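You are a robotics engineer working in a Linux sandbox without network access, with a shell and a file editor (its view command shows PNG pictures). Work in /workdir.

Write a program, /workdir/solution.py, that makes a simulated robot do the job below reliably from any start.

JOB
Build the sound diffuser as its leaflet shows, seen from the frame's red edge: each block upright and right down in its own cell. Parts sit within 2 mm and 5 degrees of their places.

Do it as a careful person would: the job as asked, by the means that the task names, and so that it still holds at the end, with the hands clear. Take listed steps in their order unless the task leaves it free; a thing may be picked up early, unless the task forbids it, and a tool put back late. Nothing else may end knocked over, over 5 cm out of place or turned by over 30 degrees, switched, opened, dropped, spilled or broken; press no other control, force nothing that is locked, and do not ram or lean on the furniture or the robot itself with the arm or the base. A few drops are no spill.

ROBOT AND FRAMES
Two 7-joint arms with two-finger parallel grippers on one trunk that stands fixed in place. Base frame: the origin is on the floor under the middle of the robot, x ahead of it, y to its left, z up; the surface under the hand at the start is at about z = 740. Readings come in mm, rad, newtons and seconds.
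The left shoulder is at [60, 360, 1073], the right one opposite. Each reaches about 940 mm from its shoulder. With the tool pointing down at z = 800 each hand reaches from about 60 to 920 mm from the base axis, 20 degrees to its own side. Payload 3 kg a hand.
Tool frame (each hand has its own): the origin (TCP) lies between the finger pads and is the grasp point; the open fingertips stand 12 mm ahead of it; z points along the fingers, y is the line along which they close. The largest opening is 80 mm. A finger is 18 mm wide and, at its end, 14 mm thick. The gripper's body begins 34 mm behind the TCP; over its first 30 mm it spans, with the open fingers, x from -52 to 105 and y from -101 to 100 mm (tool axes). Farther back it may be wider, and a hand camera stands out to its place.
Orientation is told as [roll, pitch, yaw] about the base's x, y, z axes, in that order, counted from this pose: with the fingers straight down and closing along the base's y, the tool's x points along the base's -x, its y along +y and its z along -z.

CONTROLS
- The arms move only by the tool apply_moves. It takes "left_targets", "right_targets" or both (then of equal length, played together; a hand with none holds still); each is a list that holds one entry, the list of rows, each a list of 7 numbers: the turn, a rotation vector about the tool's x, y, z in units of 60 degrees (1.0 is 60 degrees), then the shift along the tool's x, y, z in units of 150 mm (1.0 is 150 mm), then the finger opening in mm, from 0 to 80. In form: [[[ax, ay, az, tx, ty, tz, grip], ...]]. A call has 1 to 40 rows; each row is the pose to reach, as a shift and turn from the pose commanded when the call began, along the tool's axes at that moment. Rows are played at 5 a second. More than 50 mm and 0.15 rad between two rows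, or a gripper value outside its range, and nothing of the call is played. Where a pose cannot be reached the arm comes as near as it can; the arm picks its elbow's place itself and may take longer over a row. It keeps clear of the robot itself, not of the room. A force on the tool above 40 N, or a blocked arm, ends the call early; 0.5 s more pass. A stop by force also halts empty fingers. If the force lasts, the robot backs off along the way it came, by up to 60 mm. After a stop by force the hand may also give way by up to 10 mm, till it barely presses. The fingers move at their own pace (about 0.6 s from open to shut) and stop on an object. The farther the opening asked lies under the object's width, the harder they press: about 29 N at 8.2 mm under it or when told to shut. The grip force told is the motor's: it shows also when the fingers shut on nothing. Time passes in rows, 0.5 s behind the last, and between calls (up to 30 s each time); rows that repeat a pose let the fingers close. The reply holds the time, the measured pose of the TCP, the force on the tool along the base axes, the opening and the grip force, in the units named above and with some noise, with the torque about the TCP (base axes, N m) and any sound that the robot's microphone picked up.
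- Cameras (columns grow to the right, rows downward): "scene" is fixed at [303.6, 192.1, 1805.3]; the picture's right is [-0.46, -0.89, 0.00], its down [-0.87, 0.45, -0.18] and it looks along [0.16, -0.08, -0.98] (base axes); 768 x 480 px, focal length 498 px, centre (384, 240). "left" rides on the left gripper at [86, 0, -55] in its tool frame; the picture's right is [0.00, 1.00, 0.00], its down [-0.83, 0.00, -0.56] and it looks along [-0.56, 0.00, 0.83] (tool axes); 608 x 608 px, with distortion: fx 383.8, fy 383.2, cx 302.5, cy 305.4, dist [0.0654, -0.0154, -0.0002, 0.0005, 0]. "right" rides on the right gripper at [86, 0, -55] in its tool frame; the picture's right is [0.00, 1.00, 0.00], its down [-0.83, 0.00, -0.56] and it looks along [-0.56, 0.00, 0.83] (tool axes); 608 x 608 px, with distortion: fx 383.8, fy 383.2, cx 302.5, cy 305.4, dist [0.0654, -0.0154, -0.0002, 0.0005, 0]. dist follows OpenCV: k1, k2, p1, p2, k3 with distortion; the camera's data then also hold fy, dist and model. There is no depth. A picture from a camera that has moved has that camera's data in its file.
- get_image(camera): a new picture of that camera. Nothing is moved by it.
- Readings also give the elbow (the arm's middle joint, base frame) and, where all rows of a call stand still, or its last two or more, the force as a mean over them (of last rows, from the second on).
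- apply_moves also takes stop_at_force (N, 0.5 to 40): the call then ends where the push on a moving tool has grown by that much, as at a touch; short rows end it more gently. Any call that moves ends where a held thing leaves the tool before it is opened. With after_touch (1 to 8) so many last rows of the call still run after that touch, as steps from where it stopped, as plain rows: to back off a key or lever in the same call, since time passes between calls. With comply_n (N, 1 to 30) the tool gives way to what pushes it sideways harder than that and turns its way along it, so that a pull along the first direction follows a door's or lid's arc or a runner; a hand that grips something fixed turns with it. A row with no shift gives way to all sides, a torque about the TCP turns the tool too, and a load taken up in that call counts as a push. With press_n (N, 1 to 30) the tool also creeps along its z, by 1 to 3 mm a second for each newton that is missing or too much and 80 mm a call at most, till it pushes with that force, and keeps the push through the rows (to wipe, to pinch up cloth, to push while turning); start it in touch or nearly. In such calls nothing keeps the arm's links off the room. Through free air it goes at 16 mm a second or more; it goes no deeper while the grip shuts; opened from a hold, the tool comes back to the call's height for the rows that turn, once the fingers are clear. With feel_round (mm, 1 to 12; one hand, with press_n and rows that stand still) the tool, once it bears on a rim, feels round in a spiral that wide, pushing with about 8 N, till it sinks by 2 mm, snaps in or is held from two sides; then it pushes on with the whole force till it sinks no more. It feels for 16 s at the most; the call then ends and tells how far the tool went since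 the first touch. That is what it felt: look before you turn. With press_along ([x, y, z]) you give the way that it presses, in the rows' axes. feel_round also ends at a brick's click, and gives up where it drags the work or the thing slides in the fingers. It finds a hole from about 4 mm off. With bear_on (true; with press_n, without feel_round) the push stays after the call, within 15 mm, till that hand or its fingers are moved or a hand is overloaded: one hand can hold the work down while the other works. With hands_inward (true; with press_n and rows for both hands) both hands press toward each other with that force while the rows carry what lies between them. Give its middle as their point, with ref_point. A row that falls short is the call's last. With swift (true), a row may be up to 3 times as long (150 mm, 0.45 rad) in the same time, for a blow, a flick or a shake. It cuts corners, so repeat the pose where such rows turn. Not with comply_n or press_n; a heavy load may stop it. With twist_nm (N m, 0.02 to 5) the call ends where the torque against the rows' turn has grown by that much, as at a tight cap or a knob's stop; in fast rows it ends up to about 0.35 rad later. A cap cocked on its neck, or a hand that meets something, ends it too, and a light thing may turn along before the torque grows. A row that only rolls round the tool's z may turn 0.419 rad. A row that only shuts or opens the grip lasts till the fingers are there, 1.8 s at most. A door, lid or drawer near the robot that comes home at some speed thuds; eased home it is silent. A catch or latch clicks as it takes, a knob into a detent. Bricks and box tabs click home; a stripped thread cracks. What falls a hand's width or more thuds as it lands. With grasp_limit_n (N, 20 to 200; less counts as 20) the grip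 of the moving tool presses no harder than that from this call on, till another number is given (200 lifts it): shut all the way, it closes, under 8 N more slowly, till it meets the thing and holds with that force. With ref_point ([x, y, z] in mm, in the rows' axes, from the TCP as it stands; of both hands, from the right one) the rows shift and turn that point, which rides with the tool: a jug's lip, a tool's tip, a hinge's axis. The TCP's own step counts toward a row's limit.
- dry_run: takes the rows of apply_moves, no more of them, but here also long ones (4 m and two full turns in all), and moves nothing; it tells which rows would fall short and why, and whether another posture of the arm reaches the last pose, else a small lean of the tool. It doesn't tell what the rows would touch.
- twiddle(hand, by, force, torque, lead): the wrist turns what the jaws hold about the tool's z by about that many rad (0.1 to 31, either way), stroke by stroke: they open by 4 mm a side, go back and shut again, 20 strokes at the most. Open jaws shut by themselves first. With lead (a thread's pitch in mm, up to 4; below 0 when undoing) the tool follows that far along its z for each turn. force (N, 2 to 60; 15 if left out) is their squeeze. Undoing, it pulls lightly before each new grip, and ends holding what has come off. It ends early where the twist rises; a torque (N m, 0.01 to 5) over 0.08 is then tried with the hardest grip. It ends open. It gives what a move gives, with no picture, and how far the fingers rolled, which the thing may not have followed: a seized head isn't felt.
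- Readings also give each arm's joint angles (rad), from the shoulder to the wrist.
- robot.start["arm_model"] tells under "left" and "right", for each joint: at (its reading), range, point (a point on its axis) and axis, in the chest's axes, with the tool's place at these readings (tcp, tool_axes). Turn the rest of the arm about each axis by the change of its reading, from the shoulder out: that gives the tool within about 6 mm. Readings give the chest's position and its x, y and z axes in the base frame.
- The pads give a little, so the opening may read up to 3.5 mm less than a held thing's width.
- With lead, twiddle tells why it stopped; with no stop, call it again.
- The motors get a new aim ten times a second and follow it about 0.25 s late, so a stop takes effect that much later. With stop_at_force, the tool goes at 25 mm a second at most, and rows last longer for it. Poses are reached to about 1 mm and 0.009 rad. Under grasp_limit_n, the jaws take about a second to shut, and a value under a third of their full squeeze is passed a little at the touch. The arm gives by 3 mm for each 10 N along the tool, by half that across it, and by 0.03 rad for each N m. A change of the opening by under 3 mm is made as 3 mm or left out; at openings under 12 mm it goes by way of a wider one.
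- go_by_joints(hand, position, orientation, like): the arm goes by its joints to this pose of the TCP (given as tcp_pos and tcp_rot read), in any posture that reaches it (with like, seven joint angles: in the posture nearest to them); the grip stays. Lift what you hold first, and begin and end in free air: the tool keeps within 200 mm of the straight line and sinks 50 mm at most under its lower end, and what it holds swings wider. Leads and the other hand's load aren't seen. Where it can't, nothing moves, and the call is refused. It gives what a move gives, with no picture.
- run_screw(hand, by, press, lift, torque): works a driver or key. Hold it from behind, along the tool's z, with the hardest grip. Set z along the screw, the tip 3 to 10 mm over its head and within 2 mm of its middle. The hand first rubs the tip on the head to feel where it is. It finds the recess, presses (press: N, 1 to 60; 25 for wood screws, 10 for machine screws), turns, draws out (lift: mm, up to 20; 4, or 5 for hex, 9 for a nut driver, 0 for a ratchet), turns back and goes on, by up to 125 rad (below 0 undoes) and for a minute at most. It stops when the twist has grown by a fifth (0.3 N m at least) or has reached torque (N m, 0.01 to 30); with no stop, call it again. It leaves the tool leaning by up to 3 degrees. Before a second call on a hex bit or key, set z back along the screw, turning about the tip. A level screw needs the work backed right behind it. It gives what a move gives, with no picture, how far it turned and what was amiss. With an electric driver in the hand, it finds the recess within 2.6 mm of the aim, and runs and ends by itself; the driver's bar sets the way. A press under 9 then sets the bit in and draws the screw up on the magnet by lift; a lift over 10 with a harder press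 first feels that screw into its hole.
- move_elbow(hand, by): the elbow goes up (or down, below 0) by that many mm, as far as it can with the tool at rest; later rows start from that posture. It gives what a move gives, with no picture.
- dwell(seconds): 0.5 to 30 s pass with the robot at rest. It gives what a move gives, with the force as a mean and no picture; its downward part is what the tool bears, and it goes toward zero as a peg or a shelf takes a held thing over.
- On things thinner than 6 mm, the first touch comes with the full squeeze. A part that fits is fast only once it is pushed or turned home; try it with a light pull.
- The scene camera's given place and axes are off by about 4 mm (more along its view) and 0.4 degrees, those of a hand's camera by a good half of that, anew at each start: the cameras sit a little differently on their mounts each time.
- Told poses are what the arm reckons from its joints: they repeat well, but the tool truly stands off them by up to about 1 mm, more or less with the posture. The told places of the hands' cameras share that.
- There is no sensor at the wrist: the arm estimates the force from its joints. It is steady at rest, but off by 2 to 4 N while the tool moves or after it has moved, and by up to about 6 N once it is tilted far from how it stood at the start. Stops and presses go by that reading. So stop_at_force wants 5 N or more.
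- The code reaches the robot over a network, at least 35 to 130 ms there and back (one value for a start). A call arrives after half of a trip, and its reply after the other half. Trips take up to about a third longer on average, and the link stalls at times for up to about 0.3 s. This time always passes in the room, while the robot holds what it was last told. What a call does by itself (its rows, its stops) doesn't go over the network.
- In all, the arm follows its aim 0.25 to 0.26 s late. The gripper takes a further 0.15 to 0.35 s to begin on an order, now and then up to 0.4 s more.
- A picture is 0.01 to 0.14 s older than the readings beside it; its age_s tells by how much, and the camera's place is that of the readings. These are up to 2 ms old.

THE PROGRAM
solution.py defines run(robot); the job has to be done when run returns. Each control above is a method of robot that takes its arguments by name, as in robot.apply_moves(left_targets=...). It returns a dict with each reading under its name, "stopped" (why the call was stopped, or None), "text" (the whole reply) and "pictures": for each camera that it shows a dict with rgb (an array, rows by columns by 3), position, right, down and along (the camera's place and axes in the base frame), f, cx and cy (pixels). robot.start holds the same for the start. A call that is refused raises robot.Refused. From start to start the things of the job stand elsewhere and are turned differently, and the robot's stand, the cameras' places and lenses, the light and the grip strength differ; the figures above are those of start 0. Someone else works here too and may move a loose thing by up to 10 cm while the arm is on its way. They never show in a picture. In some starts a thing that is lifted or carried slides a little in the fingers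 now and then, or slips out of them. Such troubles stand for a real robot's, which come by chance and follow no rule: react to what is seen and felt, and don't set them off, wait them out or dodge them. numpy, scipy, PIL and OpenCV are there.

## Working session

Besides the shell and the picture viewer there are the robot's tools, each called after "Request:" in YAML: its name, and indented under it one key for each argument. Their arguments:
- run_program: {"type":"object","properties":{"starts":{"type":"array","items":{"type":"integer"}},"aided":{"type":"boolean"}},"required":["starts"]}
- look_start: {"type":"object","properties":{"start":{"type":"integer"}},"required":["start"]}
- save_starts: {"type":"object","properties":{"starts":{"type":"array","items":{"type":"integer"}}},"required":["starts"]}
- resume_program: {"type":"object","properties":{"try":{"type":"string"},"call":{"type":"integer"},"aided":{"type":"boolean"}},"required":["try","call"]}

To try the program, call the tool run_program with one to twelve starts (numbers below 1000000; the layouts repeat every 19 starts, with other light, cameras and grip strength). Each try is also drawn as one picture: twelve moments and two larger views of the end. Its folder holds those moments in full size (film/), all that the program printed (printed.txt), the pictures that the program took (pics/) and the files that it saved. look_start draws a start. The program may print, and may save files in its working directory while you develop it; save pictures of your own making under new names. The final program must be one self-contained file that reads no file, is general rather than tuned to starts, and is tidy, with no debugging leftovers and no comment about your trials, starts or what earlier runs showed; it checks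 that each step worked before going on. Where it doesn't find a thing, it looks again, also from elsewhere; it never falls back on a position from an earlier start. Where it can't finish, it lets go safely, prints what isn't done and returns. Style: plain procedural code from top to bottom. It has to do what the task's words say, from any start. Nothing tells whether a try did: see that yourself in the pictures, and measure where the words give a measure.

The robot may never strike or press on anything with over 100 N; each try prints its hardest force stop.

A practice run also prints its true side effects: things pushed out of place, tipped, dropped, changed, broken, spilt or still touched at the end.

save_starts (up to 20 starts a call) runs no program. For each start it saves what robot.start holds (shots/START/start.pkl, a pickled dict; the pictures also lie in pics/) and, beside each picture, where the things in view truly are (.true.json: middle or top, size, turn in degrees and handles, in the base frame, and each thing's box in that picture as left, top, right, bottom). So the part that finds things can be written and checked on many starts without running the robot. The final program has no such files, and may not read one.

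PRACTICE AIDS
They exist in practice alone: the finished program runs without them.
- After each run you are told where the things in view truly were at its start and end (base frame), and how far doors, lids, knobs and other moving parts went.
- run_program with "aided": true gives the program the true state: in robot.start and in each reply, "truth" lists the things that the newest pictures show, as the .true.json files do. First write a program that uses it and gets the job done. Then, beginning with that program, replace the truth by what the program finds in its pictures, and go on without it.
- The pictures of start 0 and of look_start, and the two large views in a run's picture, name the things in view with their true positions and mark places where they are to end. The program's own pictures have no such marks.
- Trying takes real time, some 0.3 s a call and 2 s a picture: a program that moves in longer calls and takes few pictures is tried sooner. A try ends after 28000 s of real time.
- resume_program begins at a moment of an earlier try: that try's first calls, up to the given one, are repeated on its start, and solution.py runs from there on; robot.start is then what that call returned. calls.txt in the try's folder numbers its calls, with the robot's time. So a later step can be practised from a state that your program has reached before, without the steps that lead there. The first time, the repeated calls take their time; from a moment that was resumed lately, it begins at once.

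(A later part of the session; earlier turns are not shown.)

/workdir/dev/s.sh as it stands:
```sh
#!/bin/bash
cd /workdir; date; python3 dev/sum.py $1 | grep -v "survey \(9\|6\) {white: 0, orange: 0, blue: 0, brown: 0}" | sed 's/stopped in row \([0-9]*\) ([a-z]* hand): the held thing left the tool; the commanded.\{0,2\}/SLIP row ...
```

```bash
cd /workdir; dev/s.sh 027
```

```text
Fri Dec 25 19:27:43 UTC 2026
27_start1 transfers 25 downs 25 rim 7
 210.0 p42 DROP white [ 9.5 -118.2 126.5]
 270.1 p56 hold 0.58 SLID 1.0 0 0 [ 2.6 0.2 -1.5] [-0.3 0.9 0.2]
 297.4 p60 DROP orange [ 28.2 -8.2 116.6]
 325.5 p69 found orange [ 661.4 -156. 827.4] yaw 87 lean 0 sh 0.96 True
 468.9 p91 DROP orange [ -82.1 -147.2 157.6]
 565.8 p112 DROP blue [-33.6 144.9 155.4]
 704.8 p139 DROP blue [ -36.2 -205.3 156.3]
 756.0 p150 DROP blue [ -39.1 -153.6 155.8]
 863.1 p172 DROP brown [ 44.5 -271.7 177.8]
27_start4 transfers 38 downs 27 rim 3
 121.3 p28 DROP white [-0.7 20.1 82.5]
 175.7 p41 hold 0.68 SLID 0.94 0 0 [-0.7 0.3 -0.7] [-0. -1.4 0.1]
 337.7 p70 look orange [461.4 -2.3 782.4] yaw 59 lean 0 sh -0.21 [-0.5 -3. 0. ]
 451.7 p90 DROP blue [-105.1 -271.4 156.3]
 496.2 p101 DROP blue [-35.1 127. 156.5]
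 568.4 p117 move ended right SLIP row 5  -61.6 -166.9 -36.2] 0.47
 615.6 p128 DROP blue [ -48.8 -121.8 175.4]
 643.7 p137 found blue [ 515.7 -363.1 793.5] yaw 6 lean 49 sh 0.94 True
 643.7 p137 UNKNOWN blue diffuser block [538.0, -425.0, 789.0] 59
 643.7 p137 UNKNOWN blue diffuser block [539.0, -506.0, 784.0] 68
 643.7 p137 survey 9 {white: 0, orange: 0, blue: 2, brown: 0}
 702.1 p145 found blue [ 537.7 -425.9 788.6] yaw 5 lean 60 sh 0.92 True
 702.1 p145 found blue [ 539.4 -505.9 783.4] yaw 3 lean 68 sh 0.72 True
 702.1 p145 survey 17 {white: 0, orange: 0, blue: 0, brown: 0}
 702.1 p145 T right brown [ 611.3 -377.9 810.4] yaw 1 lean 0 g [ 0. 0. 49.] yaw 1 tilt 0 to (([ 371.3, -463.4, 810.4]), 0) 0
 745.8 p147 DROP brown [-195.8 -283. 228.9]
 786.8 p156 T right blue [ 515.7 -363. 794.2] yaw 6 lean 49 g [-14. 0. 13.] yaw -84 tilt 45 to (([370.9, 16.6, 796.4]), 0) 0
 812.9 p161 T right blue [ 537.7 -425.8 789.6] yaw 5 lean 59 g [-14. -0. -35.] yaw 95 tilt 75 to (([ 371.1, -163.4, 769.4]), 90) 90
 819.3 p161 move ended right [-97.1 227.1 35.7] 77.66
 823.4 p161 UNWOUND right [ 331.2 -580.2 1090. ] None
 848.0 p166 T right blue [ 539.3 -505.9 784.5] yaw 3 lean 68 g [ 0. 0. 35.] yaw -87 tilt 8 to (([430.8, 106.7, 796.4]), 0) 0
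 886.6 p174 found blue [ 539.3 -506.5 782.4] yaw 3 lean 68 sh 0.91 True
 899.4 p174 T right blue [ 539.3 -506.5 782.4] yaw 3 lean 68 g [ 0. 0. 35.] yaw 93 tilt 30 to (([430.8, 106.7, 796.4]), 0) 0
 909.9 p176 look blue [ 538.7 -506.2 783.5] yaw 2 lean 68 sh 0.48 [-0.8 1.5 -1.4]
 911.1 p177 look blue [ 538.4 -506. 783.9] yaw 3 lean 69 sh 0.51 [-0.3 0.2 0.3]
 937.3 p183 found blue [ 538.8 -506.2 783. ] yaw 2 lean 68 sh 0.92 True
 957.8 p183 T right blue [ 538.8 -506.2 783. ] yaw 2 lean 68 g [ 7. -0. 35.] yaw 92 tilt 45 to (([430.8, 106.7, 796.4]), 0) 0
 990.4 p191 found blue [ 538.5 -506.2 783.7] yaw 2 lean 69 sh 0.88 True
1013.2 p191 T right blue [ 538.5 -506.2 783.7] yaw 2 lean 69 g [-7. 0. 35.] yaw -88 tilt 30 to (([400.8, 106.7, 796.4]), 0) 0
1084.5 p204 move ended right SLIP row 6 -208.1 180.8 -37.2] 1.05
1112.1 p213 found blue [396.6 151. 792.3] yaw 90 lean 52 sh 0.98 True
1112.1 p213 T left blue [396.6 151. 792.3] yaw 90 lean 52 g [-7. 0. 13.] yaw -90 tilt 45 to (([370.9, 16.6, 796.4]), 0) 0
1177.8 p220 move ended right SLIP row 5 -195.8 219.1 -46.8] 0.67
1205.2 p229 found blue [371.9 81.3 769.4] yaw 90 lean 90 sh 0.87 True
1205.2 p229 T left blue [371.9 81.3 769.4] yaw 90 lean 90 g [-7. 0. 13.] yaw -90 tilt 45 to (([370.9, 16.6, 796.4]), 0) 0
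1233.9 p231 move ended left SLIP row 4  [ 6.7 44.8 -28.7] 113.39
1265.2 p240 found blue [371.9 80.7 769.4] yaw 90 lean 90 sh 0.85 True
1280.8 p240 T left blue [371.9 80.7 769.4] yaw 90 lean 90 g [ -7. -0. -13.] yaw -90 tilt 45 to (([370.9, 16.6, 796.4]), 0) 0
1295.8 p242 move ended left SLIP row 5  [ 7. 40.9 -26.3] 109.75
1326.0 p251 found blue [371.1 77.6 769.4] yaw 1 lean 90 sh 0.86 True
1341.1 p251 T left blue [371.1 77.6 769.4] yaw 1 lean 90 g [ -7. -0. -13.] yaw -89 tilt 45 to (([370.9, 16.6, 796.4]), 0) 0
1375.3 p256 move ended left [ 30.3 -496.9 -127.4] 44.96
1383.0 p256 UNWOUND left [ 331.5 580.6 1090.4] None
1441.4 p266 T right blue [ 371.7 -161.4 769.4] yaw 90 lean 90 g [ -7. -0. -13.] yaw 90 tilt 45 to (([370.8, 76.6, 796.4]), 0) 0
1462.2 p269 hold 0.04 SLID 0.13 55 15 [23.9 -0.1 -1.3] [-0.5 1.6 0.5]
1469.3 p271 hold 0.54 SLID 0.92 -14 15 [17. -0.1 13.5] [-0.5 -1.9 0. ]
1603.8 p296 frame 0.0 [0. 0. 0.] (0, 0)
27_start6 transfers 72 downs 483 rim 422
 103.2 p23 DROP white [-55.6 32.7 53. ]
 202.4 p45 DROP white [-166.4 258.9 129.9]
 256.2 p57 DROP white [ 12.8 90.2 128.9]
 305.7 p67 found white [557.8 -78.8 786.3] yaw 89 lean 38 sh 0.93 True
 313.7 p67 T right white [557.8 -78.8 786.3] yaw 89 lean 38 g [ 0. -14. 14.] yaw -1 tilt 30 to (([ 320.8, -223.2, 768.6]), 0) 0
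 363.7 p77 hold 0.64 SLID 0.97 0 0 [-1.1 -0.5 1.4] [ 0.2 0.3 -0.3]
 382.9 p79 T right blue [ 411.4 -452.7 796.6] yaw 1 lean 0 g [ 0. 0. 35.] yaw 1 tilt 0 to (([321.1, 106.8, 796.6]), 0) 0
 498.8 p101 DROP orange [ -13.3 -117.3 147.2]
 528.8 p110 found orange [ 473.7 -347.3 789.6] yaw 1 lean 37 sh 0.88 True
 528.8 p110 found blue [ 485. -401. 800.] yaw 0 lean 24 sh 0.72 True
 559.0 p110 T right brown [ 561.1 -378.7 810.6] yaw 1 lean 0 g [ 0. 0. 49.] yaw 1 tilt 0 to (([ 380.6, -463.2, 810.6]), 0) 0
 568.5 p112 DROP brown [ 44.5 -198.7 212.6]
 597.6 p121 found brown [ 629.6 -388.9 766.5] yaw 1 lean 82 sh 0.88 True
 634.0 p121 T right orange [ 473.8 -347.2 789.6] yaw 1 lean 37 g [-19. 0. 0.] yaw 91 tilt 60 to (([ 320.8, -223.2, 782.6]), 0) 90
 657.9 p127 look orange [ 322.4 -223.5 782.6] yaw 89 lean 0 sh 0.49 [ 1.6 -0.3 -0. ]
 657.9 p127 T right blue [ 485. -400.1 799. ] yaw 1 lean 25 g [ -0. -14. 35.] yaw -89 tilt 30 to (([320.9, -73.2, 796.6]), 0) 0
 665.9 p128 look blue [ 484.6 -397. 797. ] yaw 2 lean 29 sh 0.23 [-0.5 3.1 -2. ]
 698.4 p134 T right brown [ 630.1 -389.2 765.4] yaw 1 lean 82 g [-7. 0. 0.] yaw 1 tilt 90 to (([320.9, -43.2, 769.6]), 90) 90
 783.6 p149 hold 0.63 SLID 0.96 0 0 [-0.7 0.3 3.2] [-0.2 0.2 0.1]
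 996.2 p188 DROP brown [ 4.9 79.4 239. ]
1002.1 p188 move ended right [1.8 2.6 8.6] 1.24
1007.8 p188 UNWOUND right [ 330.8 -580.7 1090.3] None
1012.7 p188 move ended right [ 0.3 3.9 10. ] 1.97
1021.5 p189 UNWOUND right [ 330.7 -580.4 1089.6] None
1046.9 p197 found brown [517.3 -2.3 769.6] yaw 77 lean 90 sh 0.82 True
1046.9 p197 UNKNOWN brown diffuser block [482.0, -67.0, 823.0] 12
1046.9 p197 T left brown [473.5 -74.8 819.6] yaw 90 lean 0 g [ 0. 0. 49.] yaw 0 tilt 0 to (([321. , 76.8, 810.6]), 0) 0
1065.9 p198 look brown [472.3 -74.4 819.6] yaw 88 lean 0 sh 0.39 [-1.2 0.4 0. ]
1085.0 p204 found brown [482.7 -67.3 821.2] yaw 0 lean 12 sh 0.88 True
1085.0 p204 T right brown [482.7 -67.3 821.2] yaw 0 lean 12 g [ 0. 0. 49.] yaw 1 tilt 0 to (([321. , 76.8, 810.6]), 0) 0
1121.1 p209 T left brown [517.4 -1.7 769.6] yaw 77 lean 90 g [-14. 0. -27.] yaw -13 tilt 60 to (([501.1, 106.7, 810.6]), 0) -90
1132.2 p210 move ended left stopped in row 7 (left hand): the arm was blocked (forearm on something out [ 3.9 -0.5 25.6] 0.89
1152.0 p216 found brown [517.1 -2.2 769.6] yaw 77 lean 90 sh 0.82 True
1152.0 p216 seated block gone askew blue [557.9 -74.4 806.4] yaw 90 lean 30 sh 0.89 
1152.0 p216 seated block gone askew orange [516.5 -72. 794.3] yaw 0 lean 23 sh 0.91 
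1152.0 p216 seated block gone askew orange [ 472.9 -232.9 789.7] yaw 89 lean 2 sh 0.85 
1152.0 p216 seated block gone askew blue [ 556.8 -233.4 805.6] yaw 90 lean 0 sh 0.90 
1152.0 p216 UNKNOWN white diffuser block [516.0, -148.0, 777.0] 0
1152.0 p216 UNKNOWN white diffuser block [472.0, -190.0, 777.0] 0
1152.0 p216 UNKNOWN white diffuser block [557.0, -107.0, 777.0] 180
1152.0 p216 UNKNOWN white diffuser block [556.0, -275.0, 777.0] 0
1152.0 p216 UNKNOWN orange diffuser block [473.0, -105.0, 791.0] 0
1152.0 p216 UNKNOWN orange diffuser block [515.0, -274.0, 791.0] 0
1152.0 p216 UNKNOWN orange diffuser block [557.0, -191.0, 791.0] 0
1152.0 p216 UNKNOWN blue diffuser block [473.0, -148.0, 805.0] 0
1152.0 p216 UNKNOWN blue diffuser block [515.0, -190.0, 805.0] 0
1152.0 p216 UNKNOWN blue diffuser block [472.0, -274.0, 805.0] 0
1174.4 p216 T left blue [557.9 -74.4 806.4] yaw 90 lean 30 g [ 0. 7. 35.] yaw -90 tilt 15 to (([ 320.8, -223.2, 796.6]), 0) 0
1199.9 p221 T left orange [516.5 -72. 794.3] yaw 0 lean 23 g [ 0. 0. 21.] yaw -90 tilt 15 to (([501.1, 106.7, 782.6]), 0) 0
1227.8 p228 found orange [516.4 -72.4 794.2] yaw 90 lean 24 sh 0.93 True
1227.8 p228 seated block gone askew blue [ 471.9 -275.1 805.6] yaw 89 lean 0 sh 0.88 
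1227.8 p228 seated block gone askew orange [ 514.3 -275.3 791.6] yaw 90 lean 0 sh 0.84 
1227.8 p228 seated block gone askew blue [ 472.5 -147.5 805.6] yaw 89 lean 0 sh 0.87 
1227.8 p228 seated block gone askew orange [ 472.8 -105.7 791.6] yaw 89 lean 0 sh 0.85 
1227.8 p228 UNKNOWN white diffuser block [516.0, -148.0, 777.0] 0
1227.8 p228 UNKNOWN white diffuser block [472.0, -190.0, 777.0] 0
1227.8 p228 UNKNOWN white diffuser block [557.0, -107.0, 777.0] 180
1227.8 p228 UNKNOWN white diffuser block [556.0, -275.0, 777.0] 0
1227.8 p228 UNKNOWN orange diffuser block [557.0, -191.0, 791.0] 0
1227.8 p228 UNKNOWN blue diffuser block [515.0, -190.0, 805.0] 0
1227.8 p228 T right blue [ 471.9 -275.1 805.6] yaw 89 lean 0 g [ 0. 0. 35.] yaw -1 tilt 0 to (([471.1, 106.7, 796.6]), 0) 0
1298.6 p239 frame 0.23 [0. 0. 0.] (0, 0)
1307.8 p241 frame 0.37 [-1.2 -0. 0.1] (1.1, 0)
1312.7 p242 frame 0.21 [0. 0. 0.] (0, 1.1)
1323.6 p244 frame 0.17 [0. 0. 0.] (-1.4, 1.4)
1328.6 p245 frame 0.17 [0. 0. 0.] (-1.4, -1.4)
1335.1 p246 frame 0.31 [-1. 0.6 0.1] (1.4, 1.4)
1344.7 p248 frame 0.33 [-1.1 0.1 0.1] (-2.3, 0)
1353.0 p249 FALLBACK True [411. 16.8 782.6] 0.0
1367.8 p252 T right blue [ 472.5 -147.5 805.6] yaw 89 lean 0 g [ 0. 0. 35.] yaw -1 tilt 0 to (([ 350.8, -133.2, 796.6]), 0) 0
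1409.4 p261 frame 0.33 [-1.1 0. 0. ] (0, 0)
1415.8 p262 frame 0.33 [-0.8 0. -0. ] (0, 0)
1422.2 p263 frame 0.31 [-0.9 0. 0. ] (-1.1, 0)
1428.3 p264 frame 0.29 [0. 0. 0.] (1.1, 0)
1433.1 p265 frame 0.26 [0. 0. 0.] (0, 1.1)
1437.8 p266 frame 0.32 [-0.9 -0.7 0. ] (0, -1.1)
1442.6 p267 frame 0.35 [-1. 0. 0.] (-1.4, 1.4)
1449.0 p268 frame 0.31 [-1.1 0. -0. ] (-1.4, -1.4)
1458.5 p269 frame 0.31 [-1. 0. -0.] (1.4, 1.4)
1463.0 p270 frame 0.33 [-1. 0. -0.] (1.4, -1.4)
1469.3 p271 frame 0.3 [0. 0. 0.] (-2.3, 0)
1475.7 p272 frame 0.3 [-0.9 0. 0. ] (2.3, 0)
1479.2 p272 FALLBACK True [531. 76.7 782.6] 0.0
1496.4 p275 hold 0.55 SLID 0.97 0 5 [1. 0.2 4.8] [-0. -0.2 0.1]
1525.6 p281 frame 0.36 [-0.8 0.1 -0. ] (0, 0)
1530.1 p282 frame 0.35 [-0.5 0.1 -0. ] (-1.1, 0)
1534.7 p283 frame 0.39 [-0.8 0.2 -0. ] (1.1, 0)
1539.4 p284 frame 0.35 [-0.4 0.1 -0. ] (0, 1.1)
1544.0 p285 frame 0.39 [-1. 0.2 -0. ] (0, -1.1)
1550.2 p286 frame 0.35 [-0.7 0.1 -0. ] (-1.4, 1.4)
1556.5 p287 frame 0.35 [-0.7 0.2 -0. ] (-1.4, -1.4)
1567.5 p289 frame 0.34 [-0.7 0.1 -0.1] (1.4, -1.4)
1572.1 p290 frame 0.37 [-0.7 0.1 -0. ] (-2.3, 0)
1576.7 p291 frame 0.39 [-0.8 0.1 -0.1] (2.3, 0)
1580.4 p291 FALLBACK True [ 380.7 -283.2 782.6] 0.0
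1593.1 p294 T right blue [ 556.7 -233.5 805.6] yaw 90 lean 0 g [ 0. 0. 35.] yaw 0 tilt 0 to (([ 380.8, -193.2, 796.6]), 0) 0
1615.5 p299 T right orange [516.4 -72.4 794.2] yaw 90 lean 24 g [ 0. 0. 21.] yaw 90 tilt 30 to (([ 410.6, -433.2, 782.6]), 0) 0
1642.7 p305 T right brown [517.4 -2.5 769.6] yaw 77 lean 90 g [-19. 0. 56.] yaw -13 tilt 90 to (([ 320.6, -373.2, 769.6]), 90) 0
1689.0 p314 frame 0.28 [0. 0. 0.] (0, 0)
1698.5 p315 frame 0.32 [-0.6 0.9 0. ] (0, 0)
1709.5 p317 frame 0.35 [-0.2 0.5 0. ] (1.1, 0)
1714.3 p318 frame 0.38 [-0.4 -1.1 0.1] (0, 1.1)
1719.1 p319 frame 0.39 [-0.1 0.9 0.1] (0, -1.1)
1725.3 p320 frame 0.36 [-0.2 0.6 0.1] (-1.4, 1.4)
1730.1 p321 frame 0.3 [0. 0. 0.] (-1.4, -1.4)
1736.5 p322 frame 0.31 [-0.4 0.7 0.1] (1.4, 1.4)
1742.9 p323 frame 0.35 [-0.1 -0.1 0.1] (1.4, -1.4)
1747.7 p324 frame 0.35 [-0.2 0.7 0.1] (-2.3, 0)
1761.0 p325 FALLBACK True [531. 16.7 782.6] 0.0
1787.9 p332 frame 0.3 [0. 0. 0.] (0, 0)
1794.3 p333 frame 0.34 [-0.1 0.7 0.1] (0, 0)
1802.3 p334 frame 0.35 [-0.2 0.9 -0. ] (-1.1, 0)
1810.1 p335 frame 0.36 [0.1 0.7 0. ] (1.1, 0)
1815.0 p336 frame 0.35 [-0. 0.7 0.1] (0, 1.1)
1824.6 p337 frame 0.36 [-0.1 0.7 0. ] (0, -1.1)
1829.3 p338 frame 0.37 [-0. 1.2 -0.1] (-1.4, 1.4)
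1835.5 p339 frame 0.37 [-0.1 0.6 -0.1] (-1.4, -1.4)
1843.3 p340 frame 0.38 [-0. 0.7 0. ] (1.4, 1.4)
1851.2 p341 frame 0.33 [0.1 0.7 0. ] (1.4, -1.4)
1865.5 p343 frame 0.34 [ 0.1 0.7 -0. ] (2.3, 0)
1872.5 p343 FALLBACK True [411. 16.8 782.6] 0.0
1910.2 p351 frame 0.2 [0. 0. 0.] (0, 0)
1916.6 p352 frame 0.17 [0. 0. 0.] (-1.1, 0)
1926.1 p354 frame 0.18 [0. 0. 0.] (0, 1.1)
1948.3 p358 frame 0.21 [0. 0. 0.] (1.4, 1.4)
1967.8 p361 FALLBACK True [ 410.6 -373.2 782.6] 0.0
2061.8 p379 FALLBACK True [ 410.7 -343.2 782.6] 0.0
2155.8 p395 frame 0.37 [ 0.9 -0.7 0.3] (1.4, -1.4)
2172.2 p397 FALLBACK True [531. 16.7 782.6] 0.0
2202.4 p404 frame 0.31 [ 0.8 0.8 -0.1] (0, 0)
2209.0 p405 frame 0.29 [0. 0. 0.] (0, 0)
2213.9 p406 frame 0.33 [0.9 0.8 0. ] (-1.1, 0)
2222.1 p407 frame 0.31 [1. 0.6 0.1] (1.1, 0)
2228.5 p408 frame 0.32 [ 0.9 -0.5 0.1] (0, 1.1)
2238.0 p409 frame 0.28 [0. 0. 0.] (0, -1.1)
2246.0 p410 frame 0.33 [ 0.8 0.8 -0. ] (-1.4, 1.4)
2250.7 p411 frame 0.29 [0. 0. 0.] (-1.4, -1.4)
2255.5 p412 frame 0.29 [0. 0. 0.] (1.4, 1.4)
2262.0 p413 frame 0.32 [ 0.7 0.7 -0.1] (1.4, -1.4)
2268.4 p414 frame 0.31 [0.9 0.2 0.1] (-2.3, 0)
2273.3 p415 frame 0.3 [0. 0. 0.] (2.3, 0)
2278.8 p415 FALLBACK True [411. 16.8 782.6] 0.0
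2319.2 p422 frame 0.39 [0.8 1. 0.1] (0, 0)
2327.2 p423 frame 0.37 [ 0.3 -0.7 0.1] (0, 0)
2332.0 p424 frame 0.39 [0.7 1. 0.1] (-1.1, 0)
2346.4 p426 frame 0.38 [ 0.6 -0. 0.1] (0, 1.1)
2363.9 p429 frame 0.38 [0.5 0.2 0.1] (-1.4, -1.4)
2378.3 p432 frame 0.37 [0.6 0. 0.1] (-2.3, 0)
2384.8 p433 frame 0.38 [1. 1. 0.1] (2.3, 0)
2388.6 p433 FALLBACK True [531. 16.7 782.6] 0.0
2421.2 p440 frame 0.25 [0. 0. 0.] (0, 0)
2427.6 p441 frame 0.23 [0. 0. 0.] (0, 0)
2433.8 p442 frame 0.28 [0. 0. 0.] (-1.1, 0)
2438.5 p443 frame 0.27 [0. 0. 0.] (1.1, 0)
2443.1 p444 frame 0.31 [ 0.1 -1.2 0. ] (0, 1.1)
2447.7 p445 frame 0.33 [ 0.2 -1.4 0.1] (0, -1.1)
2452.3 p446 frame 0.28 [0. 0. 0.] (-1.4, 1.4)
2458.8 p447 frame 0.28 [0. 0. 0.] (-1.4, -1.4)
2465.0 p448 frame 0.28 [0. 0. 0.] (1.4, 1.4)
2469.8 p449 frame 0.3 [ 0.1 -1.1 0.1] (1.4, -1.4)
2477.6 p450 frame 0.28 [0. 0. 0.] (-2.3, 0)
2482.2 p451 frame 0.3 [0. 0. 0.] (2.3, 0)
2486.0 p451 FALLBACK True [ 380.7 -283.2 782.6] 0.0
2581.0 p469 FALLBACK True [411. 16.8 782.6] 0.0
2613.6 p475 hold 0.69 SLID 0.89 0 0 [-0.5 -0.2 0.6] [-0.1 0.8 0.1]
2620.6 p476 frame 0.32 [ 1.1 0.6 -0.1] (0, 0)
2625.5 p477 frame 0.3 [0. 0. 0.] (0, 0)
2630.3 p478 frame 0.31 [ 0.9 0.7 -0.1] (-1.1, 0)
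2636.8 p479 frame 0.28 [0. 0. 0.] (1.1, 0)
2643.1 p480 frame 0.31 [1.4 0.4 0.1] (0, 1.1)
2649.4 p481 frame 0.27 [0. 0. 0.] (0, -1.1)
2654.2 p482 frame 0.34 [ 1.4 -0.3 0.1] (-1.4, 1.4)
2659.1 p483 frame 0.28 [0. 0. 0.] (-1.4, -1.4)
2663.9 p484 frame 0.31 [1.2 0.5 0.1] (1.4, 1.4)
2673.8 p485 frame 0.28 [0. 0. 0.] (1.4, -1.4)
2681.9 p486 frame 0.32 [1.2 0.1 0.1] (-2.3, 0)
2689.9 p487 frame 0.3 [0. 0. 0.] (2.3, 0)
2693.9 p487 FALLBACK True [531. 16.7 782.6] 0.0
2720.3 p494 frame 0.29 [0. 0. 0.] (0, 0)
< truncated lines 240-257 >
....5 -1.3 -0. ] (-1.4, -1.4)
2883.5 p521 frame 0.38 [ 1.4 -1.3 -0. ] (1.4, -1.4)
2898.2 p523 frame 0.39 [ 1.4 -1.3 -0. ] (2.3, 0)
2903.5 p523 FALLBACK True [531. 16.7 782.6] 0.0
2939.3 p530 frame 0.2 [0. 0. 0.] (0, 0)
2947.3 p531 frame 0.38 [0.3 1.4 0.3] (0, 0)
2953.7 p532 frame 0.21 [0. 0. 0.] (-1.1, 0)
2960.0 p533 frame 0.22 [0. 0. 0.] (1.1, 0)
2964.6 p534 frame 0.23 [0. 0. 0.] (0, 1.1)
2969.3 p535 frame 0.22 [0. 0. 0.] (0, -1.1)
2977.1 p536 frame 0.2 [0. 0. 0.] (-1.4, 1.4)
2981.7 p537 frame 0.23 [0. 0. 0.] (-1.4, -1.4)
2986.5 p538 frame 0.28 [0. 0. 0.] (1.4, 1.4)
2994.2 p539 frame 0.22 [0. 0. 0.] (1.4, -1.4)
2998.8 p540 frame 0.16 [0. 0. 0.] (-2.3, 0)
3005.0 p541 frame 0.2 [0. 0. 0.] (2.3, 0)
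3008.6 p541 FALLBACK True [411. 16.8 782.6] 0.0
3038.6 p548 frame 0.29 [0. 0. 0.] (0, 0)
3044.8 p549 frame 0.37 [0.4 0.3 0. ] (0, 0)
3049.4 p550 frame 0.29 [0. 0. 0.] (-1.1, 0)
3055.9 p551 frame 0.37 [ 0.5 -0.8 0.1] (1.1, 0)
3060.5 p552 frame 0.36 [ 0.5 -0.3 -0. ] (0, 1.1)
3065.1 p553 frame 0.32 [ 0.6 0.4 -0. ] (0, -1.1)
3071.4 p554 frame 0.28 [0. 0. 0.] (-1.4, 1.4)
3076.2 p555 frame 0.32 [ 0.4 -0.3 -0. ] (-1.4, -1.4)
3081.1 p556 frame 0.39 [0.3 0.6 0. ] (1.4, 1.4)
3087.5 p557 frame 0.38 [0.5 0.1 0. ] (1.4, -1.4)
3092.5 p558 frame 0.39 [ 0.5 -0.4 -0. ] (-2.3, 0)
3100.4 p559 frame 0.32 [ 0.5 -0.8 -0. ] (2.3, 0)
3104.1 p559 FALLBACK True [531. 16.7 782.6] 0.0
3134.0 p566 frame 0.38 [ 1.6 -0. 0.1] (0, 0)
3143.5 p567 frame 0.36 [ 1.5 -0. 0. ] (0, 0)
3148.4 p568 frame 0.38 [ 1.7 -0.2 0.1] (-1.1, 0)
3153.1 p569 frame 0.38 [ 1.5 -0. 0. ] (1.1, 0)
3157.9 p570 frame 0.38 [ 1.5 -0. 0.1] (0, 1.1)
3162.8 p571 frame 0.36 [ 1.4 -0. 0. ] (0, -1.1)
3167.5 p572 frame 0.38 [1.8 0.1 0.1] (-1.4, 1.4)
3172.2 p573 frame 0.38 [1.4 0.1 0.1] (-1.4, -1.4)
3178.7 p574 frame 0.36 [ 1.5 -0. 0. ] (1.4, 1.4)
3188.4 p575 frame 0.36 [ 1.6 -0. 0.1] (1.4, -1.4)
3194.9 p576 frame 0.38 [ 1.8 -0. 0. ] (-2.3, 0)
3202.8 p577 frame 0.35 [ 1.8 -0. 0.1] (2.3, 0)
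3208.1 p577 FALLBACK True [531. 16.7 782.6] 0.0
3311.8 p595 FALLBACK True [531. 16.7 782.6] 0.0
3314.3 p595 move ended right SLIP row 9 -31.6 -78.1 -0. ] 52.43
3341.0 p604 seated block gone askew orange [ 558.9 -191. 791.6] yaw 89 lean 0 sh 0.88 
3341.0 p604 seated block gone askew blue [ 517.4 -190.6 805.6] yaw 89 lean 0 sh 0.88 
3341.0 p604 UNKNOWN white diffuser block [518.0, -148.0, 777.0] 0
3341.0 p604 UNKNOWN white diffuser block [475.0, -190.0, 777.0] 0
3341.0 p604 UNKNOWN white diffuser block [559.0, -107.0, 777.0] 180
3341.0 p604 UNKNOWN white diffuser block [559.0, -275.0, 777.0] 0
3375.6 p608 hold 0.5 SLID 0.1 55 15 [-2. 0.1 0.8] [ 0.1 -2. -0. ]
3375.6 p608 frame 0.38 [1.1 0.4 0. ] (0, 0)
3382.5 p609 frame 0.35 [ 0.7 -0.1 0.1] (0, 0)
3387.3 p610 frame 0.31 [1. 0.6 0.1] (-1.1, 0)
3392.2 p611 frame 0.29 [0. 0. 0.] (1.1, 0)
3398.5 p612 frame 0.33 [0.9 0.6 0.1] (0, 1.1)
3403.2 p613 frame 0.36 [1. 0.7 0.1] (0, -1.1)
3408.6 p614 frame 0.38 [0.8 1.2 0.2] (-1.4, 1.4)
3413.2 p615 frame 0.38 [ 1. -0.2 0. ] (-1.4, -1.4)
3418.8 p616 frame 0.31 [0.9 0.1 0. ] (1.4, 1.4)
3428.2 p617 frame 0.37 [1. 0.9 0.1] (1.4, -1.4)
3433.1 p618 frame 0.27 [0. 0. 0.] (-2.3, 0)
3440.3 p619 frame 0.34 [ 0.2 -0.1 0.1] (2.3, 0)
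3447.8 p619 FALLBACK True [531. 16.7 782.6] 0.0
3460.3 p622 T right blue [ 517.4 -190.6 805.6] yaw 89 lean 0 g [ 7. 0. 35.] yaw -1 tilt 0 to (([380.9, -73.2, 796.6]), 0) 0
3502.1 p631 frame 0.3 [0. 0. 0.] (0, 0)
3511.4 p632 frame 0.31 [0.5 0.7 0.2] (0, 0)
3516.3 p633 frame 0.39 [0.5 0.7 0.1] (-1.1, 0)
3520.9 p634 frame 0.36 [0.8 0.3 0.2] (1.1, 0)
3528.9 p635 frame 0.28 [0. 0. 0.] (0, 1.1)
3538.6 p636 frame 0.39 [0.6 0.4 0.2] (0, -1.1)
3543.4 p637 frame 0.35 [0.7 0.4 0.1] (-1.4, 1.4)
3549.6 p638 frame 0.32 [0.7 0.7 0.1] (-1.4, -1.4)
3560.6 p640 frame 0.32 [ 0.5 -0.4 0.1] (1.4, -1.4)
3573.2 p642 frame 0.32 [0.5 0.7 0.1] (2.3, 0)
3576.8 p642 FALLBACK True [ 380.6 -433.2 782.6] 0.0
3670.1 p660 FALLBACK True [ 410.7 -343.2 782.6] 0.0
3698.0 p667 frame 0.33 [ 0.6 -0.5 0.2] (0, 0)
3704.4 p668 frame 0.34 [0.5 0.1 0.1] (0, 0)
3709.3 p669 frame 0.31 [0.7 0.3 0.1] (-1.1, 0)
3714.1 p670 frame 0.34 [ 0.7 -0.1 0.1] (1.1, 0)
3718.9 p671 frame 0.38 [ 0.6 -0.2 0.1] (0, 1.1)
3723.6 p672 frame 0.29 [0. 0. 0.] (0, -1.1)
3729.9 p673 frame 0.31 [ 0.8 -0. 0.2] (-1.4, 1.4)
3734.7 p674 frame 0.26 [0. 0. 0.] (-1.4, -1.4)
3741.0 p675 frame 0.36 [ 0.5 -0. 0.2] (1.4, 1.4)
3745.8 p676 frame 0.3 [0. 0. 0.] (1.4, -1.4)
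3750.5 p677 frame 0.3 [0.8 0.5 0.2] (-2.3, 0)
3755.2 p678 frame 0.3 [0. 0. 0.] (2.3, 0)
3759.0 p678 FALLBACK True [ 380.6 -433.2 782.6] 0.0
3849.0 p696 FALLBACK True [531. 16.7 782.6] 0.0
3879.1 p703 frame 0.3 [0.8 0.2 0.1] (0, 0)
3885.4 p704 frame 0.3 [ 0.8 -0. 0.1] (0, 0)
3890.1 p705 frame 0.28 [0. 0. 0.] (-1.1, 0)
3899.5 p706 frame 0.27 [0. 0. 0.] (1.1, 0)
3904.3 p707 frame 0.3 [0. 0. 0.] (0, 1.1)
3908.9 p708 frame 0.32 [1. 0.2 0.2] (0, -1.1)
3913.6 p709 frame 0.27 [0. 0. 0.] (-1.4, 1.4)
3918.4 p710 frame 0.21 [0. 0. 0.] (-1.4, -1.4)
3927.9 p711 frame 0.25 [0. 0. 0.] (1.4, 1.4)
3934.4 p712 frame 0.28 [0. 0. 0.] (1.4, -1.4)
3942.4 p713 frame 0.25 [0. 0. 0.] (-2.3, 0)
3947.2 p714 frame 0.24 [0. 0. 0.] (2.3, 0)
3955.7 p714 FALLBACK True [ 380.7 -283.2 782.6] 0.0
3987.5 p721 frame 0.35 [1.4 0. 0.2] (0, 0)
4008.0 p725 frame 0.35 [1.6 0.2 0.2] (0, 1.1)
4017.3 p726 frame 0.35 [ 1.5 -0. 0.1] (0, -1.1)
4022.2 p727 frame 0.35 [1.3 0. 0.2] (-1.4, 1.4)
4028.6 p728 frame 0.36 [ 1.6 -0.2 0.1] (-1.4, -1.4)
4033.2 p729 frame 0.33 [1.7 0. 0.3] (1.4, 1.4)
4037.8 p730 frame 0.36 [1.6 0. 0.3] (1.4, -1.4)
4042.7 p731 frame 0.39 [ 1.4 -0.1 0.3] (-2.3, 0)
4047.5 p732 frame 0.36 [1.4 0. 0.4] (2.3, 0)
4054.6 p732 FALLBACK True [ 470.6 -373.3 782.6] 0.0
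4153.6 p750 FALLBACK True [ 500.6 -373.3 782.6] 0.0
4199.7 p759 frame 0.39 [ 1.3 -1.1 -0.1] (-1.1, 0)
4252.1 p768 FALLBACK True [ 410.7 -343.2 782.6] 0.0
4294.2 p777 frame 0.39 [ 1.1 -0.7 0. ] (-1.1, 0)
4341.7 p785 frame 0.38 [ 1.4 -0. 0. ] (-2.3, 0)
4350.3 p786 FALLBACK True [531. 16.7 782.6] 0.0
4381.7 p793 frame 0.36 [ 1.2 -1.3 -0.2] (0, 0)
4396.1 p795 frame 0.32 [ 1.5 -0. -0.1] (-1.1, 0)
4400.8 p796 frame 0.35 [ 1.2 -0.7 0. ] (1.1, 0)
4407.0 p797 frame 0.38 [ 1.2 -1. -0.2] (0, 1.1)
4411.8 p798 frame 0.36 [ 1.5 -0.9 -0.1] (0, -1.1)
4421.4 p799 frame 0.35 [ 1.3 0.2 -0.1] (-1.4, 1.4)
4427.9 p800 frame 0.34 [ 1.3 0.7 -0. ] (-1.4, -1.4)
4432.7 p801 frame 0.33 [ 1.2 -0.5 -0.1] (1.4, 1.4)
4437.3 p802 frame 0.33 [ 1.4 -0.1 -0.1] (1.4, -1.4)
4450.0 p804 frame 0.38 [ 1.3 -1.3 -0.2] (2.3, 0)
4453.6 p804 FALLBACK True [ 410.6 -373.2 782.6] 0.0
4484.4 p811 frame 0.35 [1.8 0.1 0. ] (0, 0)
4492.4 p812 frame 0.38 [2. 0.1 0. ] (0, 0)
4510.2 p815 frame 0.35 [1.8 0.1 0. ] (0, 1.1)
4532.8 p818 frame 0.32 [2.1 0. 0. ] (-1.4, -1.4)
4544.2 p820 frame 0.28 [0. 0. 0.] (1.4, -1.4)
4550.5 p821 frame 0.34 [1.8 0.1 0. ] (-2.3, 0)
4558.9 p822 FALLBACK True [531. 16.7 782.6] 0.0
4588.3 p829 frame 0.04 [0. 0. 0.] (0, 0)
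4593.2 p830 frame 0.06 [0. 0. 0.] (0, 0)
4599.7 p831 frame 0.06 [0. 0. 0.] (-1.1, 0)
4604.8 p832 frame 0.03 [0. 0. 0.] (1.1, 0)
4611.2 p833 frame 0.06 [0. 0. 0.] (0, 1.1)
4617.4 p834 frame 0.03 [0. 0. 0.] (0, -1.1)
4622.4 p835 frame 0.06 [0. 0. 0.] (-1.4, 1.4)
4628.8 p836 frame 0.06 [0. 0. 0.] (-1.4, -1.4)
4636.9 p837 frame 0.04 [0. 0. 0.] (1.4, 1.4)
4643.2 p838 frame 0.06 [0. 0. 0.] (1.4, -1.4)
4649.6 p839 frame 0.06 [0. 0. 0.] (-2.3, 0)
4656.1 p840 frame 0.05 [0. 0. 0.] (2.3, 0)
4659.7 p840 FALLBACK True [531. 16.7 782.6] 0.0
4692.8 p846 hold 0.67 SLID 0.95 0 0 [-0.9 -0.4 1. ] [-0.4 0.9 -0. ]
4697.1 p847 frame 0.17 [0. 0. 0.] (0, 0)
4703.7 p848 frame 0.15 [0. 0. 0.] (0, 0)
4711.5 p849 frame 0.16 [0. 0. 0.] (-1.1, 0)
4716.5 p850 frame 0.18 [0. 0. 0.] (1.1, 0)
4723.1 p851 frame 0.18 [0. 0. 0.] (0, 1.1)
4731.2 p852 frame 0.18 [0. 0. 0.] (0, -1.1)
4737.7 p853 frame 0.16 [0. 0. 0.] (-1.4, 1.4)
4744.3 p854 frame 0.16 [0. 0. 0.] (-1.4, -1.4)
4754.1 p855 frame 0.21 [0. 0. 0.] (1.4, 1.4)
4759.1 p856 frame 0.21 [0. 0. 0.] (1.4, -1.4)
4765.8 p857 frame 0.18 [0. 0. 0.] (-2.3, 0)
4772.4 p858 frame 0.16 [0. 0. 0.] (2.3, 0)
4779.6 p858 FALLBACK True [531. 16.7 782.6] 0.0
4808.9 p865 frame 0.27 [0. 0. 0.] (0, 0)
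4815.3 p866 frame 0.33 [ 1.7 -0.1 0.3] (0, 0)
4820.1 p867 frame 0.35 [1.3 0.3 0.2] (-1.1, 0)
4826.5 p868 frame 0.38 [1.5 0.6 0.2] (1.1, 0)
4834.7 p869 frame 0.37 [1.3 0.6 0.2] (0, 1.1)
4847.7 p871 frame 0.39 [ 1.5 -0.1 0.3] (-1.4, 1.4)
4852.8 p872 frame 0.32 [ 1.7 -0.3 0.4] (-1.4, -1.4)
4861.0 p873 frame 0.31 [1.5 0.1 0.3] (1.4, 1.4)
4866.0 p874 frame 0.39 [ 1.7 -0.1 0.3] (1.4, -1.4)
4872.5 p875 frame 0.38 [ 1.7 -0.4 0.4] (-2.3, 0)
4887.7 p876 FALLBACK True [531. 16.7 782.6] 0.0
4920.1 p883 frame 0.0 [0. 0. 0.] (0, 0)
4926.6 p884 frame 0.0 [0. 0. 0.] (0, 0)
4931.5 p885 frame 0.0 [0. 0. 0.] (-1.1, 0)
4938.1 p886 frame 0.0 [0. 0. 0.] (1.1, 0)
4944.4 p887 frame 0.0 [0. 0. 0.] (0, 1.1)
4949.0 p888 frame 0.0 [0. 0. 0.] (0, -1.1)
4953.9 p889 frame 0.0 [0. 0. 0.] (-1.4, 1.4)
4960.4 p890 frame 0.0 [0. 0. 0.] (-1.4, -1.4)
4966.9 p891 frame 0.0 [0. 0. 0.] (1.4, 1.4)
4971.8 p892 frame 0.0 [0. 0. 0.] (1.4, -1.4)
4978.4 p893 frame 0.0 [0. 0. 0.] (-2.3, 0)
4984.9 p894 frame 0.02 [0. 0. 0.] (2.3, 0)
4990.4 p894 FALLBACK True [531. 16.7 782.6] 0.0
27_start7 transfers 25 downs 17 rim 0
 178.6 p38 DROP white [ 9.3 -119.7 127. ]
 218.3 p48 found white [ 547. -291.2 769.8] yaw 88 lean 90 sh 0.88 False
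 218.3 p48 T right white [ 547. -291.2 769.8] yaw 88 lean 90 g [ 0. 19. 0.] yaw 88 tilt 45 to (([ 371.1, -172.7, 769.8]), 90) 90
 231.7 p50 look white [ 547. -290.9 769.8] yaw 88 lean 90 sh 0.50 [-0.2 -0.3 0. ]
 249.3 p54 T right white [ 372. -173.2 769.8] yaw 1 lean 90 g [ 0. 14. 14.] yaw 91 tilt 30 to (([ 371.1, -112.7, 768.8]), 0) 0
 322.8 p67 DROP orange [ 29.2 -7.7 117.1]
 351.9 p76 found orange [ 567.2 -111.4 827.4] yaw 0 lean 0 sh 0.93 True
 489.2 p98 DROP orange [ -76.4 -169.5 156.3]
 565.0 p114 DROP blue [ -31.8 -167.8 175. ]
 591.6 p123 found blue [ 448.9 -349.2 769.8] yaw 19 lean 90 sh 0.83 True
 610.3 p123 T right blue [ 448.9 -349.2 769.8] yaw 19 lean 90 g [-14. 0. 0.] yaw 19 tilt 60 to (([371.1, 37.3, 796.8]), 0) 90
 619.2 p124 move ended right [ 0.3 0.1 36. ] 0.41
 639.8 p130 found blue [ 448.5 -349.3 769.8] yaw 18 lean 90 sh 0.76 True
 653.2 p130 T right blue [ 448.5 -349.3 769.8] yaw 18 lean 90 g [-14. 0. 0.] yaw 18 tilt 60 to (([371.1, 37.3, 796.8]), 0) 90
 662.1 p131 move ended right [ 0.1 -0.6 35.3] 0.29
 685.1 p137 found blue [ 448.7 -348.9 769.8] yaw 19 lean 90 sh 0.76 True
 699.4 p137 T right blue [ 448.7 -348.9 769.8] yaw 19 lean 90 g [ 0. 0. 13.] yaw 19 tilt 90 to (([371.1, 97.3, 769.8]), 90) 90
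 791.4 p155 DROP blue [ 41.7 105.4 159.2]
 843.8 p166 DROP blue [ 40. 16.6 185.6]
 871.7 p175 found blue [ 700.2 -106.8 759.8] yaw 79 lean 90 sh 0.96 True
 938.3 p180 T left blue [370.1 96.7 769.8] yaw 0 lean 90 g [ 0. 0. 35.] yaw -90 tilt 45 to (([371.1, 97.3, 796.8]), 0) 0
27_start8 transfers 34 downs 28 rim 1
 166.5 p36 T right orange [ 510.6 -328.1 782.9] yaw 4 lean 0 g [ 0. 0. 30.] yaw 4 tilt 0 to (([420.8, 156.9, 782.9]), 0) 0
 182.4 p38 DROP orange [-189.2 249.3 126.9]
 212.2 p47 found orange [413.3 142.9 769.9] yaw 81 lean 90 sh 0.91 True
 212.2 p47 T left orange [413.3 142.9 769.9] yaw 81 lean 90 g [-14. 0. 0.] yaw -99 tilt 90 to (([ 420.9, -113.1, 769.9]), 90) -90
 272.0 p54 DROP white [ 24.6 -113.6 121.6]
 329.5 p69 hold 0.67 SLID 1.0 0 0 [ 1.6 0.1 -1.2] [-0.1 0.2 0. ]
 435.5 p88 DROP orange [-43.2 184.8 149.4]
 462.3 p97 found orange [481.2 54.6 769.9] yaw 39 lean 90 sh 0.94 True
 462.3 p97 T left orange [481.2 54.6 769.9] yaw 39 lean 90 g [-14. 0. -21.] yaw -51 tilt 60 to (([420.8, 96.9, 782.9]), 0) -90
 543.2 p108 T right orange [ 420.8 -112.5 769.9] yaw 0 lean 90 g [-14. 0. 0.] yaw 90 tilt 30 to (([420.8, 96.9, 782.9]), 0) 0
 546.9 p109 look orange [ 420.4 -112.6 769.9] yaw 90 lean 90 sh 0.50 [-0.5 -0.1 0. ]
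 560.9 p111 hold 0.55 SLID 0.19 55 15 [ 1.1 0.2 11.6] [ 0. 18.8 0.1]
 560.9 p111 FALLBACK True [420.8 96.9 769.9] 90.0
 566.6 p112 hold 0.4 SLID 0.18 55 15 [-4.2 -0.3 -6.9] [ 0.1 -12.1 -0.2]
 570.3 p113 hold 0.55 SLID 0.13 55 15 [-2.6 0.1 8.1] [ 0.2 13.9 -0.1]
 575.4 p114 look orange [420.1 99.8 769.9] yaw 89 lean 90 sh 0.47 [-0.8 2.8 -0. ]
 581.3 p114 T left orange [420.1 99.8 769.9] yaw 89 lean 90 g [-14. 0. 0.] yaw -91 tilt 30 to (([420.8, 96.9, 782.9]), 0) 0
 618.9 p119 move ended left [ 53. -322. -113.8] 29.77
 626.0 p119 UNWOUND left [ 329.9 579.8 1090.6] None
 691.1 p131 DROP blue [ -32.1 -167. 201.8]
 717.0 p140 found blue [ 506.9 -293.5 769.9] yaw 78 lean 90 sh 0.85 True
 717.0 p140 T left blue [ 506.9 -293.5 769.9] yaw 78 lean 90 g [ 0. 0. -35.] yaw -12 tilt 60 to (([420.8, 66.9, 796.9]), 0) 0
 751.4 p143 hold 0.65 SLID 0.84 -14 5 [-1.6 -0.2 -5.9] [-0.1 -8.1 -0.1]
 751.4 p143 FALLBACK True [420.8 36.9 769.9] 90.0
 835.2 p159 DROP blue [ 41.7 -64. 158.5]
 862.8 p168 T left blue [421.6 35.6 769.9] yaw 90 lean 90 g [-7. 0. 13.] yaw -90 tilt 45 to (([420.8, 126.9, 796.9]), 0) 0
 892.3 p172 move ended left [-0.8 0.5 9.8] 0.35
 905.7 p173 UNWOUND left [ 329.2 579.7 1090.3] None
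 948.3 p180 DROP brown [ 10.1 -116.4 229.1]
 974.6 p189 found brown [ 579.4 -356.8 769.9] yaw 71 lean 90 sh 0.98 True
 974.6 p189 found brown [ 688.7 -390.7 769.9] yaw 22 lean 90 sh 0.93 True
 994.3 p189 T right brown [ 579.4 -356.8 769.9] yaw 71 lean 90 g [-7. 0. 27.] yaw 71 tilt 90 to (([420.8, 126.9, 769.9]), 90) 90
1021.1 p194 T right brown [ 688.7 -390.7 769.9] yaw 22 lean 90 g [ 0. 7. 27.] yaw 112 tilt 60 to (([420.9, -83.1, 810.9]), 0) 0
1056.3 p199 move ended right [ 53. 306.8 -74.1] 59.71
1065.1 p199 UNWOUND right [ 329.5 -580. 1090.5] None
1081.0 p202 DROP brown [-44.6 104.2 183.1]
1111.8 p211 found brown [583.2 -13.1 830.5] yaw 3 lean 20 sh 0.87 True
1111.8 p211 T right brown [583.2 -13.1 830.5] yaw 3 lean 20 g [ 0. 0. 49.] yaw 3 tilt 8 to (([480.8, 37. , 810.9]), 0) 0
1228.7 p231 T left brown [419.6 128.4 769.9] yaw 0 lean 90 g [ -7. -0. -27.] yaw -90 tilt 45 to (([420.8, 126.9, 810.9]), 0) 0
27_start9 transfers 27 downs 21 rim 1
 85.3 p21 found white [423.5 161.6 763.5] yaw 89 lean 23 sh 0.91 True
 85.3 p21 T right white [423.5 161.6 763.5] yaw 89 lean 23 g [0. 0. 7.] yaw -1 tilt 0 to (([ 471.3, -142.6, 768.9]), 0) 0
 188.8 p43 T right white [ 485.7 -327.5 768.9] yaw 90 lean 0 g [ 0. 0. 16.] yaw 0 tilt 0 to (([ 471.4, -112.6, 768.9]), 0) 0
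 250.4 p55 DROP orange [-69.4 90.6 115.8]
 301.9 p66 DROP orange [ 29.6 -9.2 107.3]
 328.6 p75 found orange [ 662.9 -122.2 827.2] yaw 8 lean 0 sh 0.93 True
 459.4 p95 T left brown [706.2 44.2 810.9] yaw 27 lean 0 g [ 0. 0. 49.] yaw 27 tilt 0 to (([472.3, 127.4, 810.9]), 0) 0
 473.4 p97 DROP brown [-109.2 228.3 204.3]
 543.7 p113 DROP blue [ -32.8 -166.7 173.9]
 570.4 p122 found blue [ 551.8 -370.4 769.9] yaw 2 lean 90 sh 0.89 True
 589.2 p122 T right blue [ 551.8 -370.4 769.9] yaw 2 lean 90 g [ 0. 0. -35.] yaw 2 tilt 60 to (([471.6, -82.6, 796.9]), 0) 0
 618.9 p127 look blue [473.4 -81.6 796.9] yaw 88 lean 0 sh 0.54 [ 1.9 1.1 -0. ]
 709.0 p145 DROP blue [-43. 20. 193.4]
 756.8 p156 DROP blue [ 18.8 154.8 209.4]
 852.2 p177 DROP brown [ 44.5 -271.3 177.7]
```

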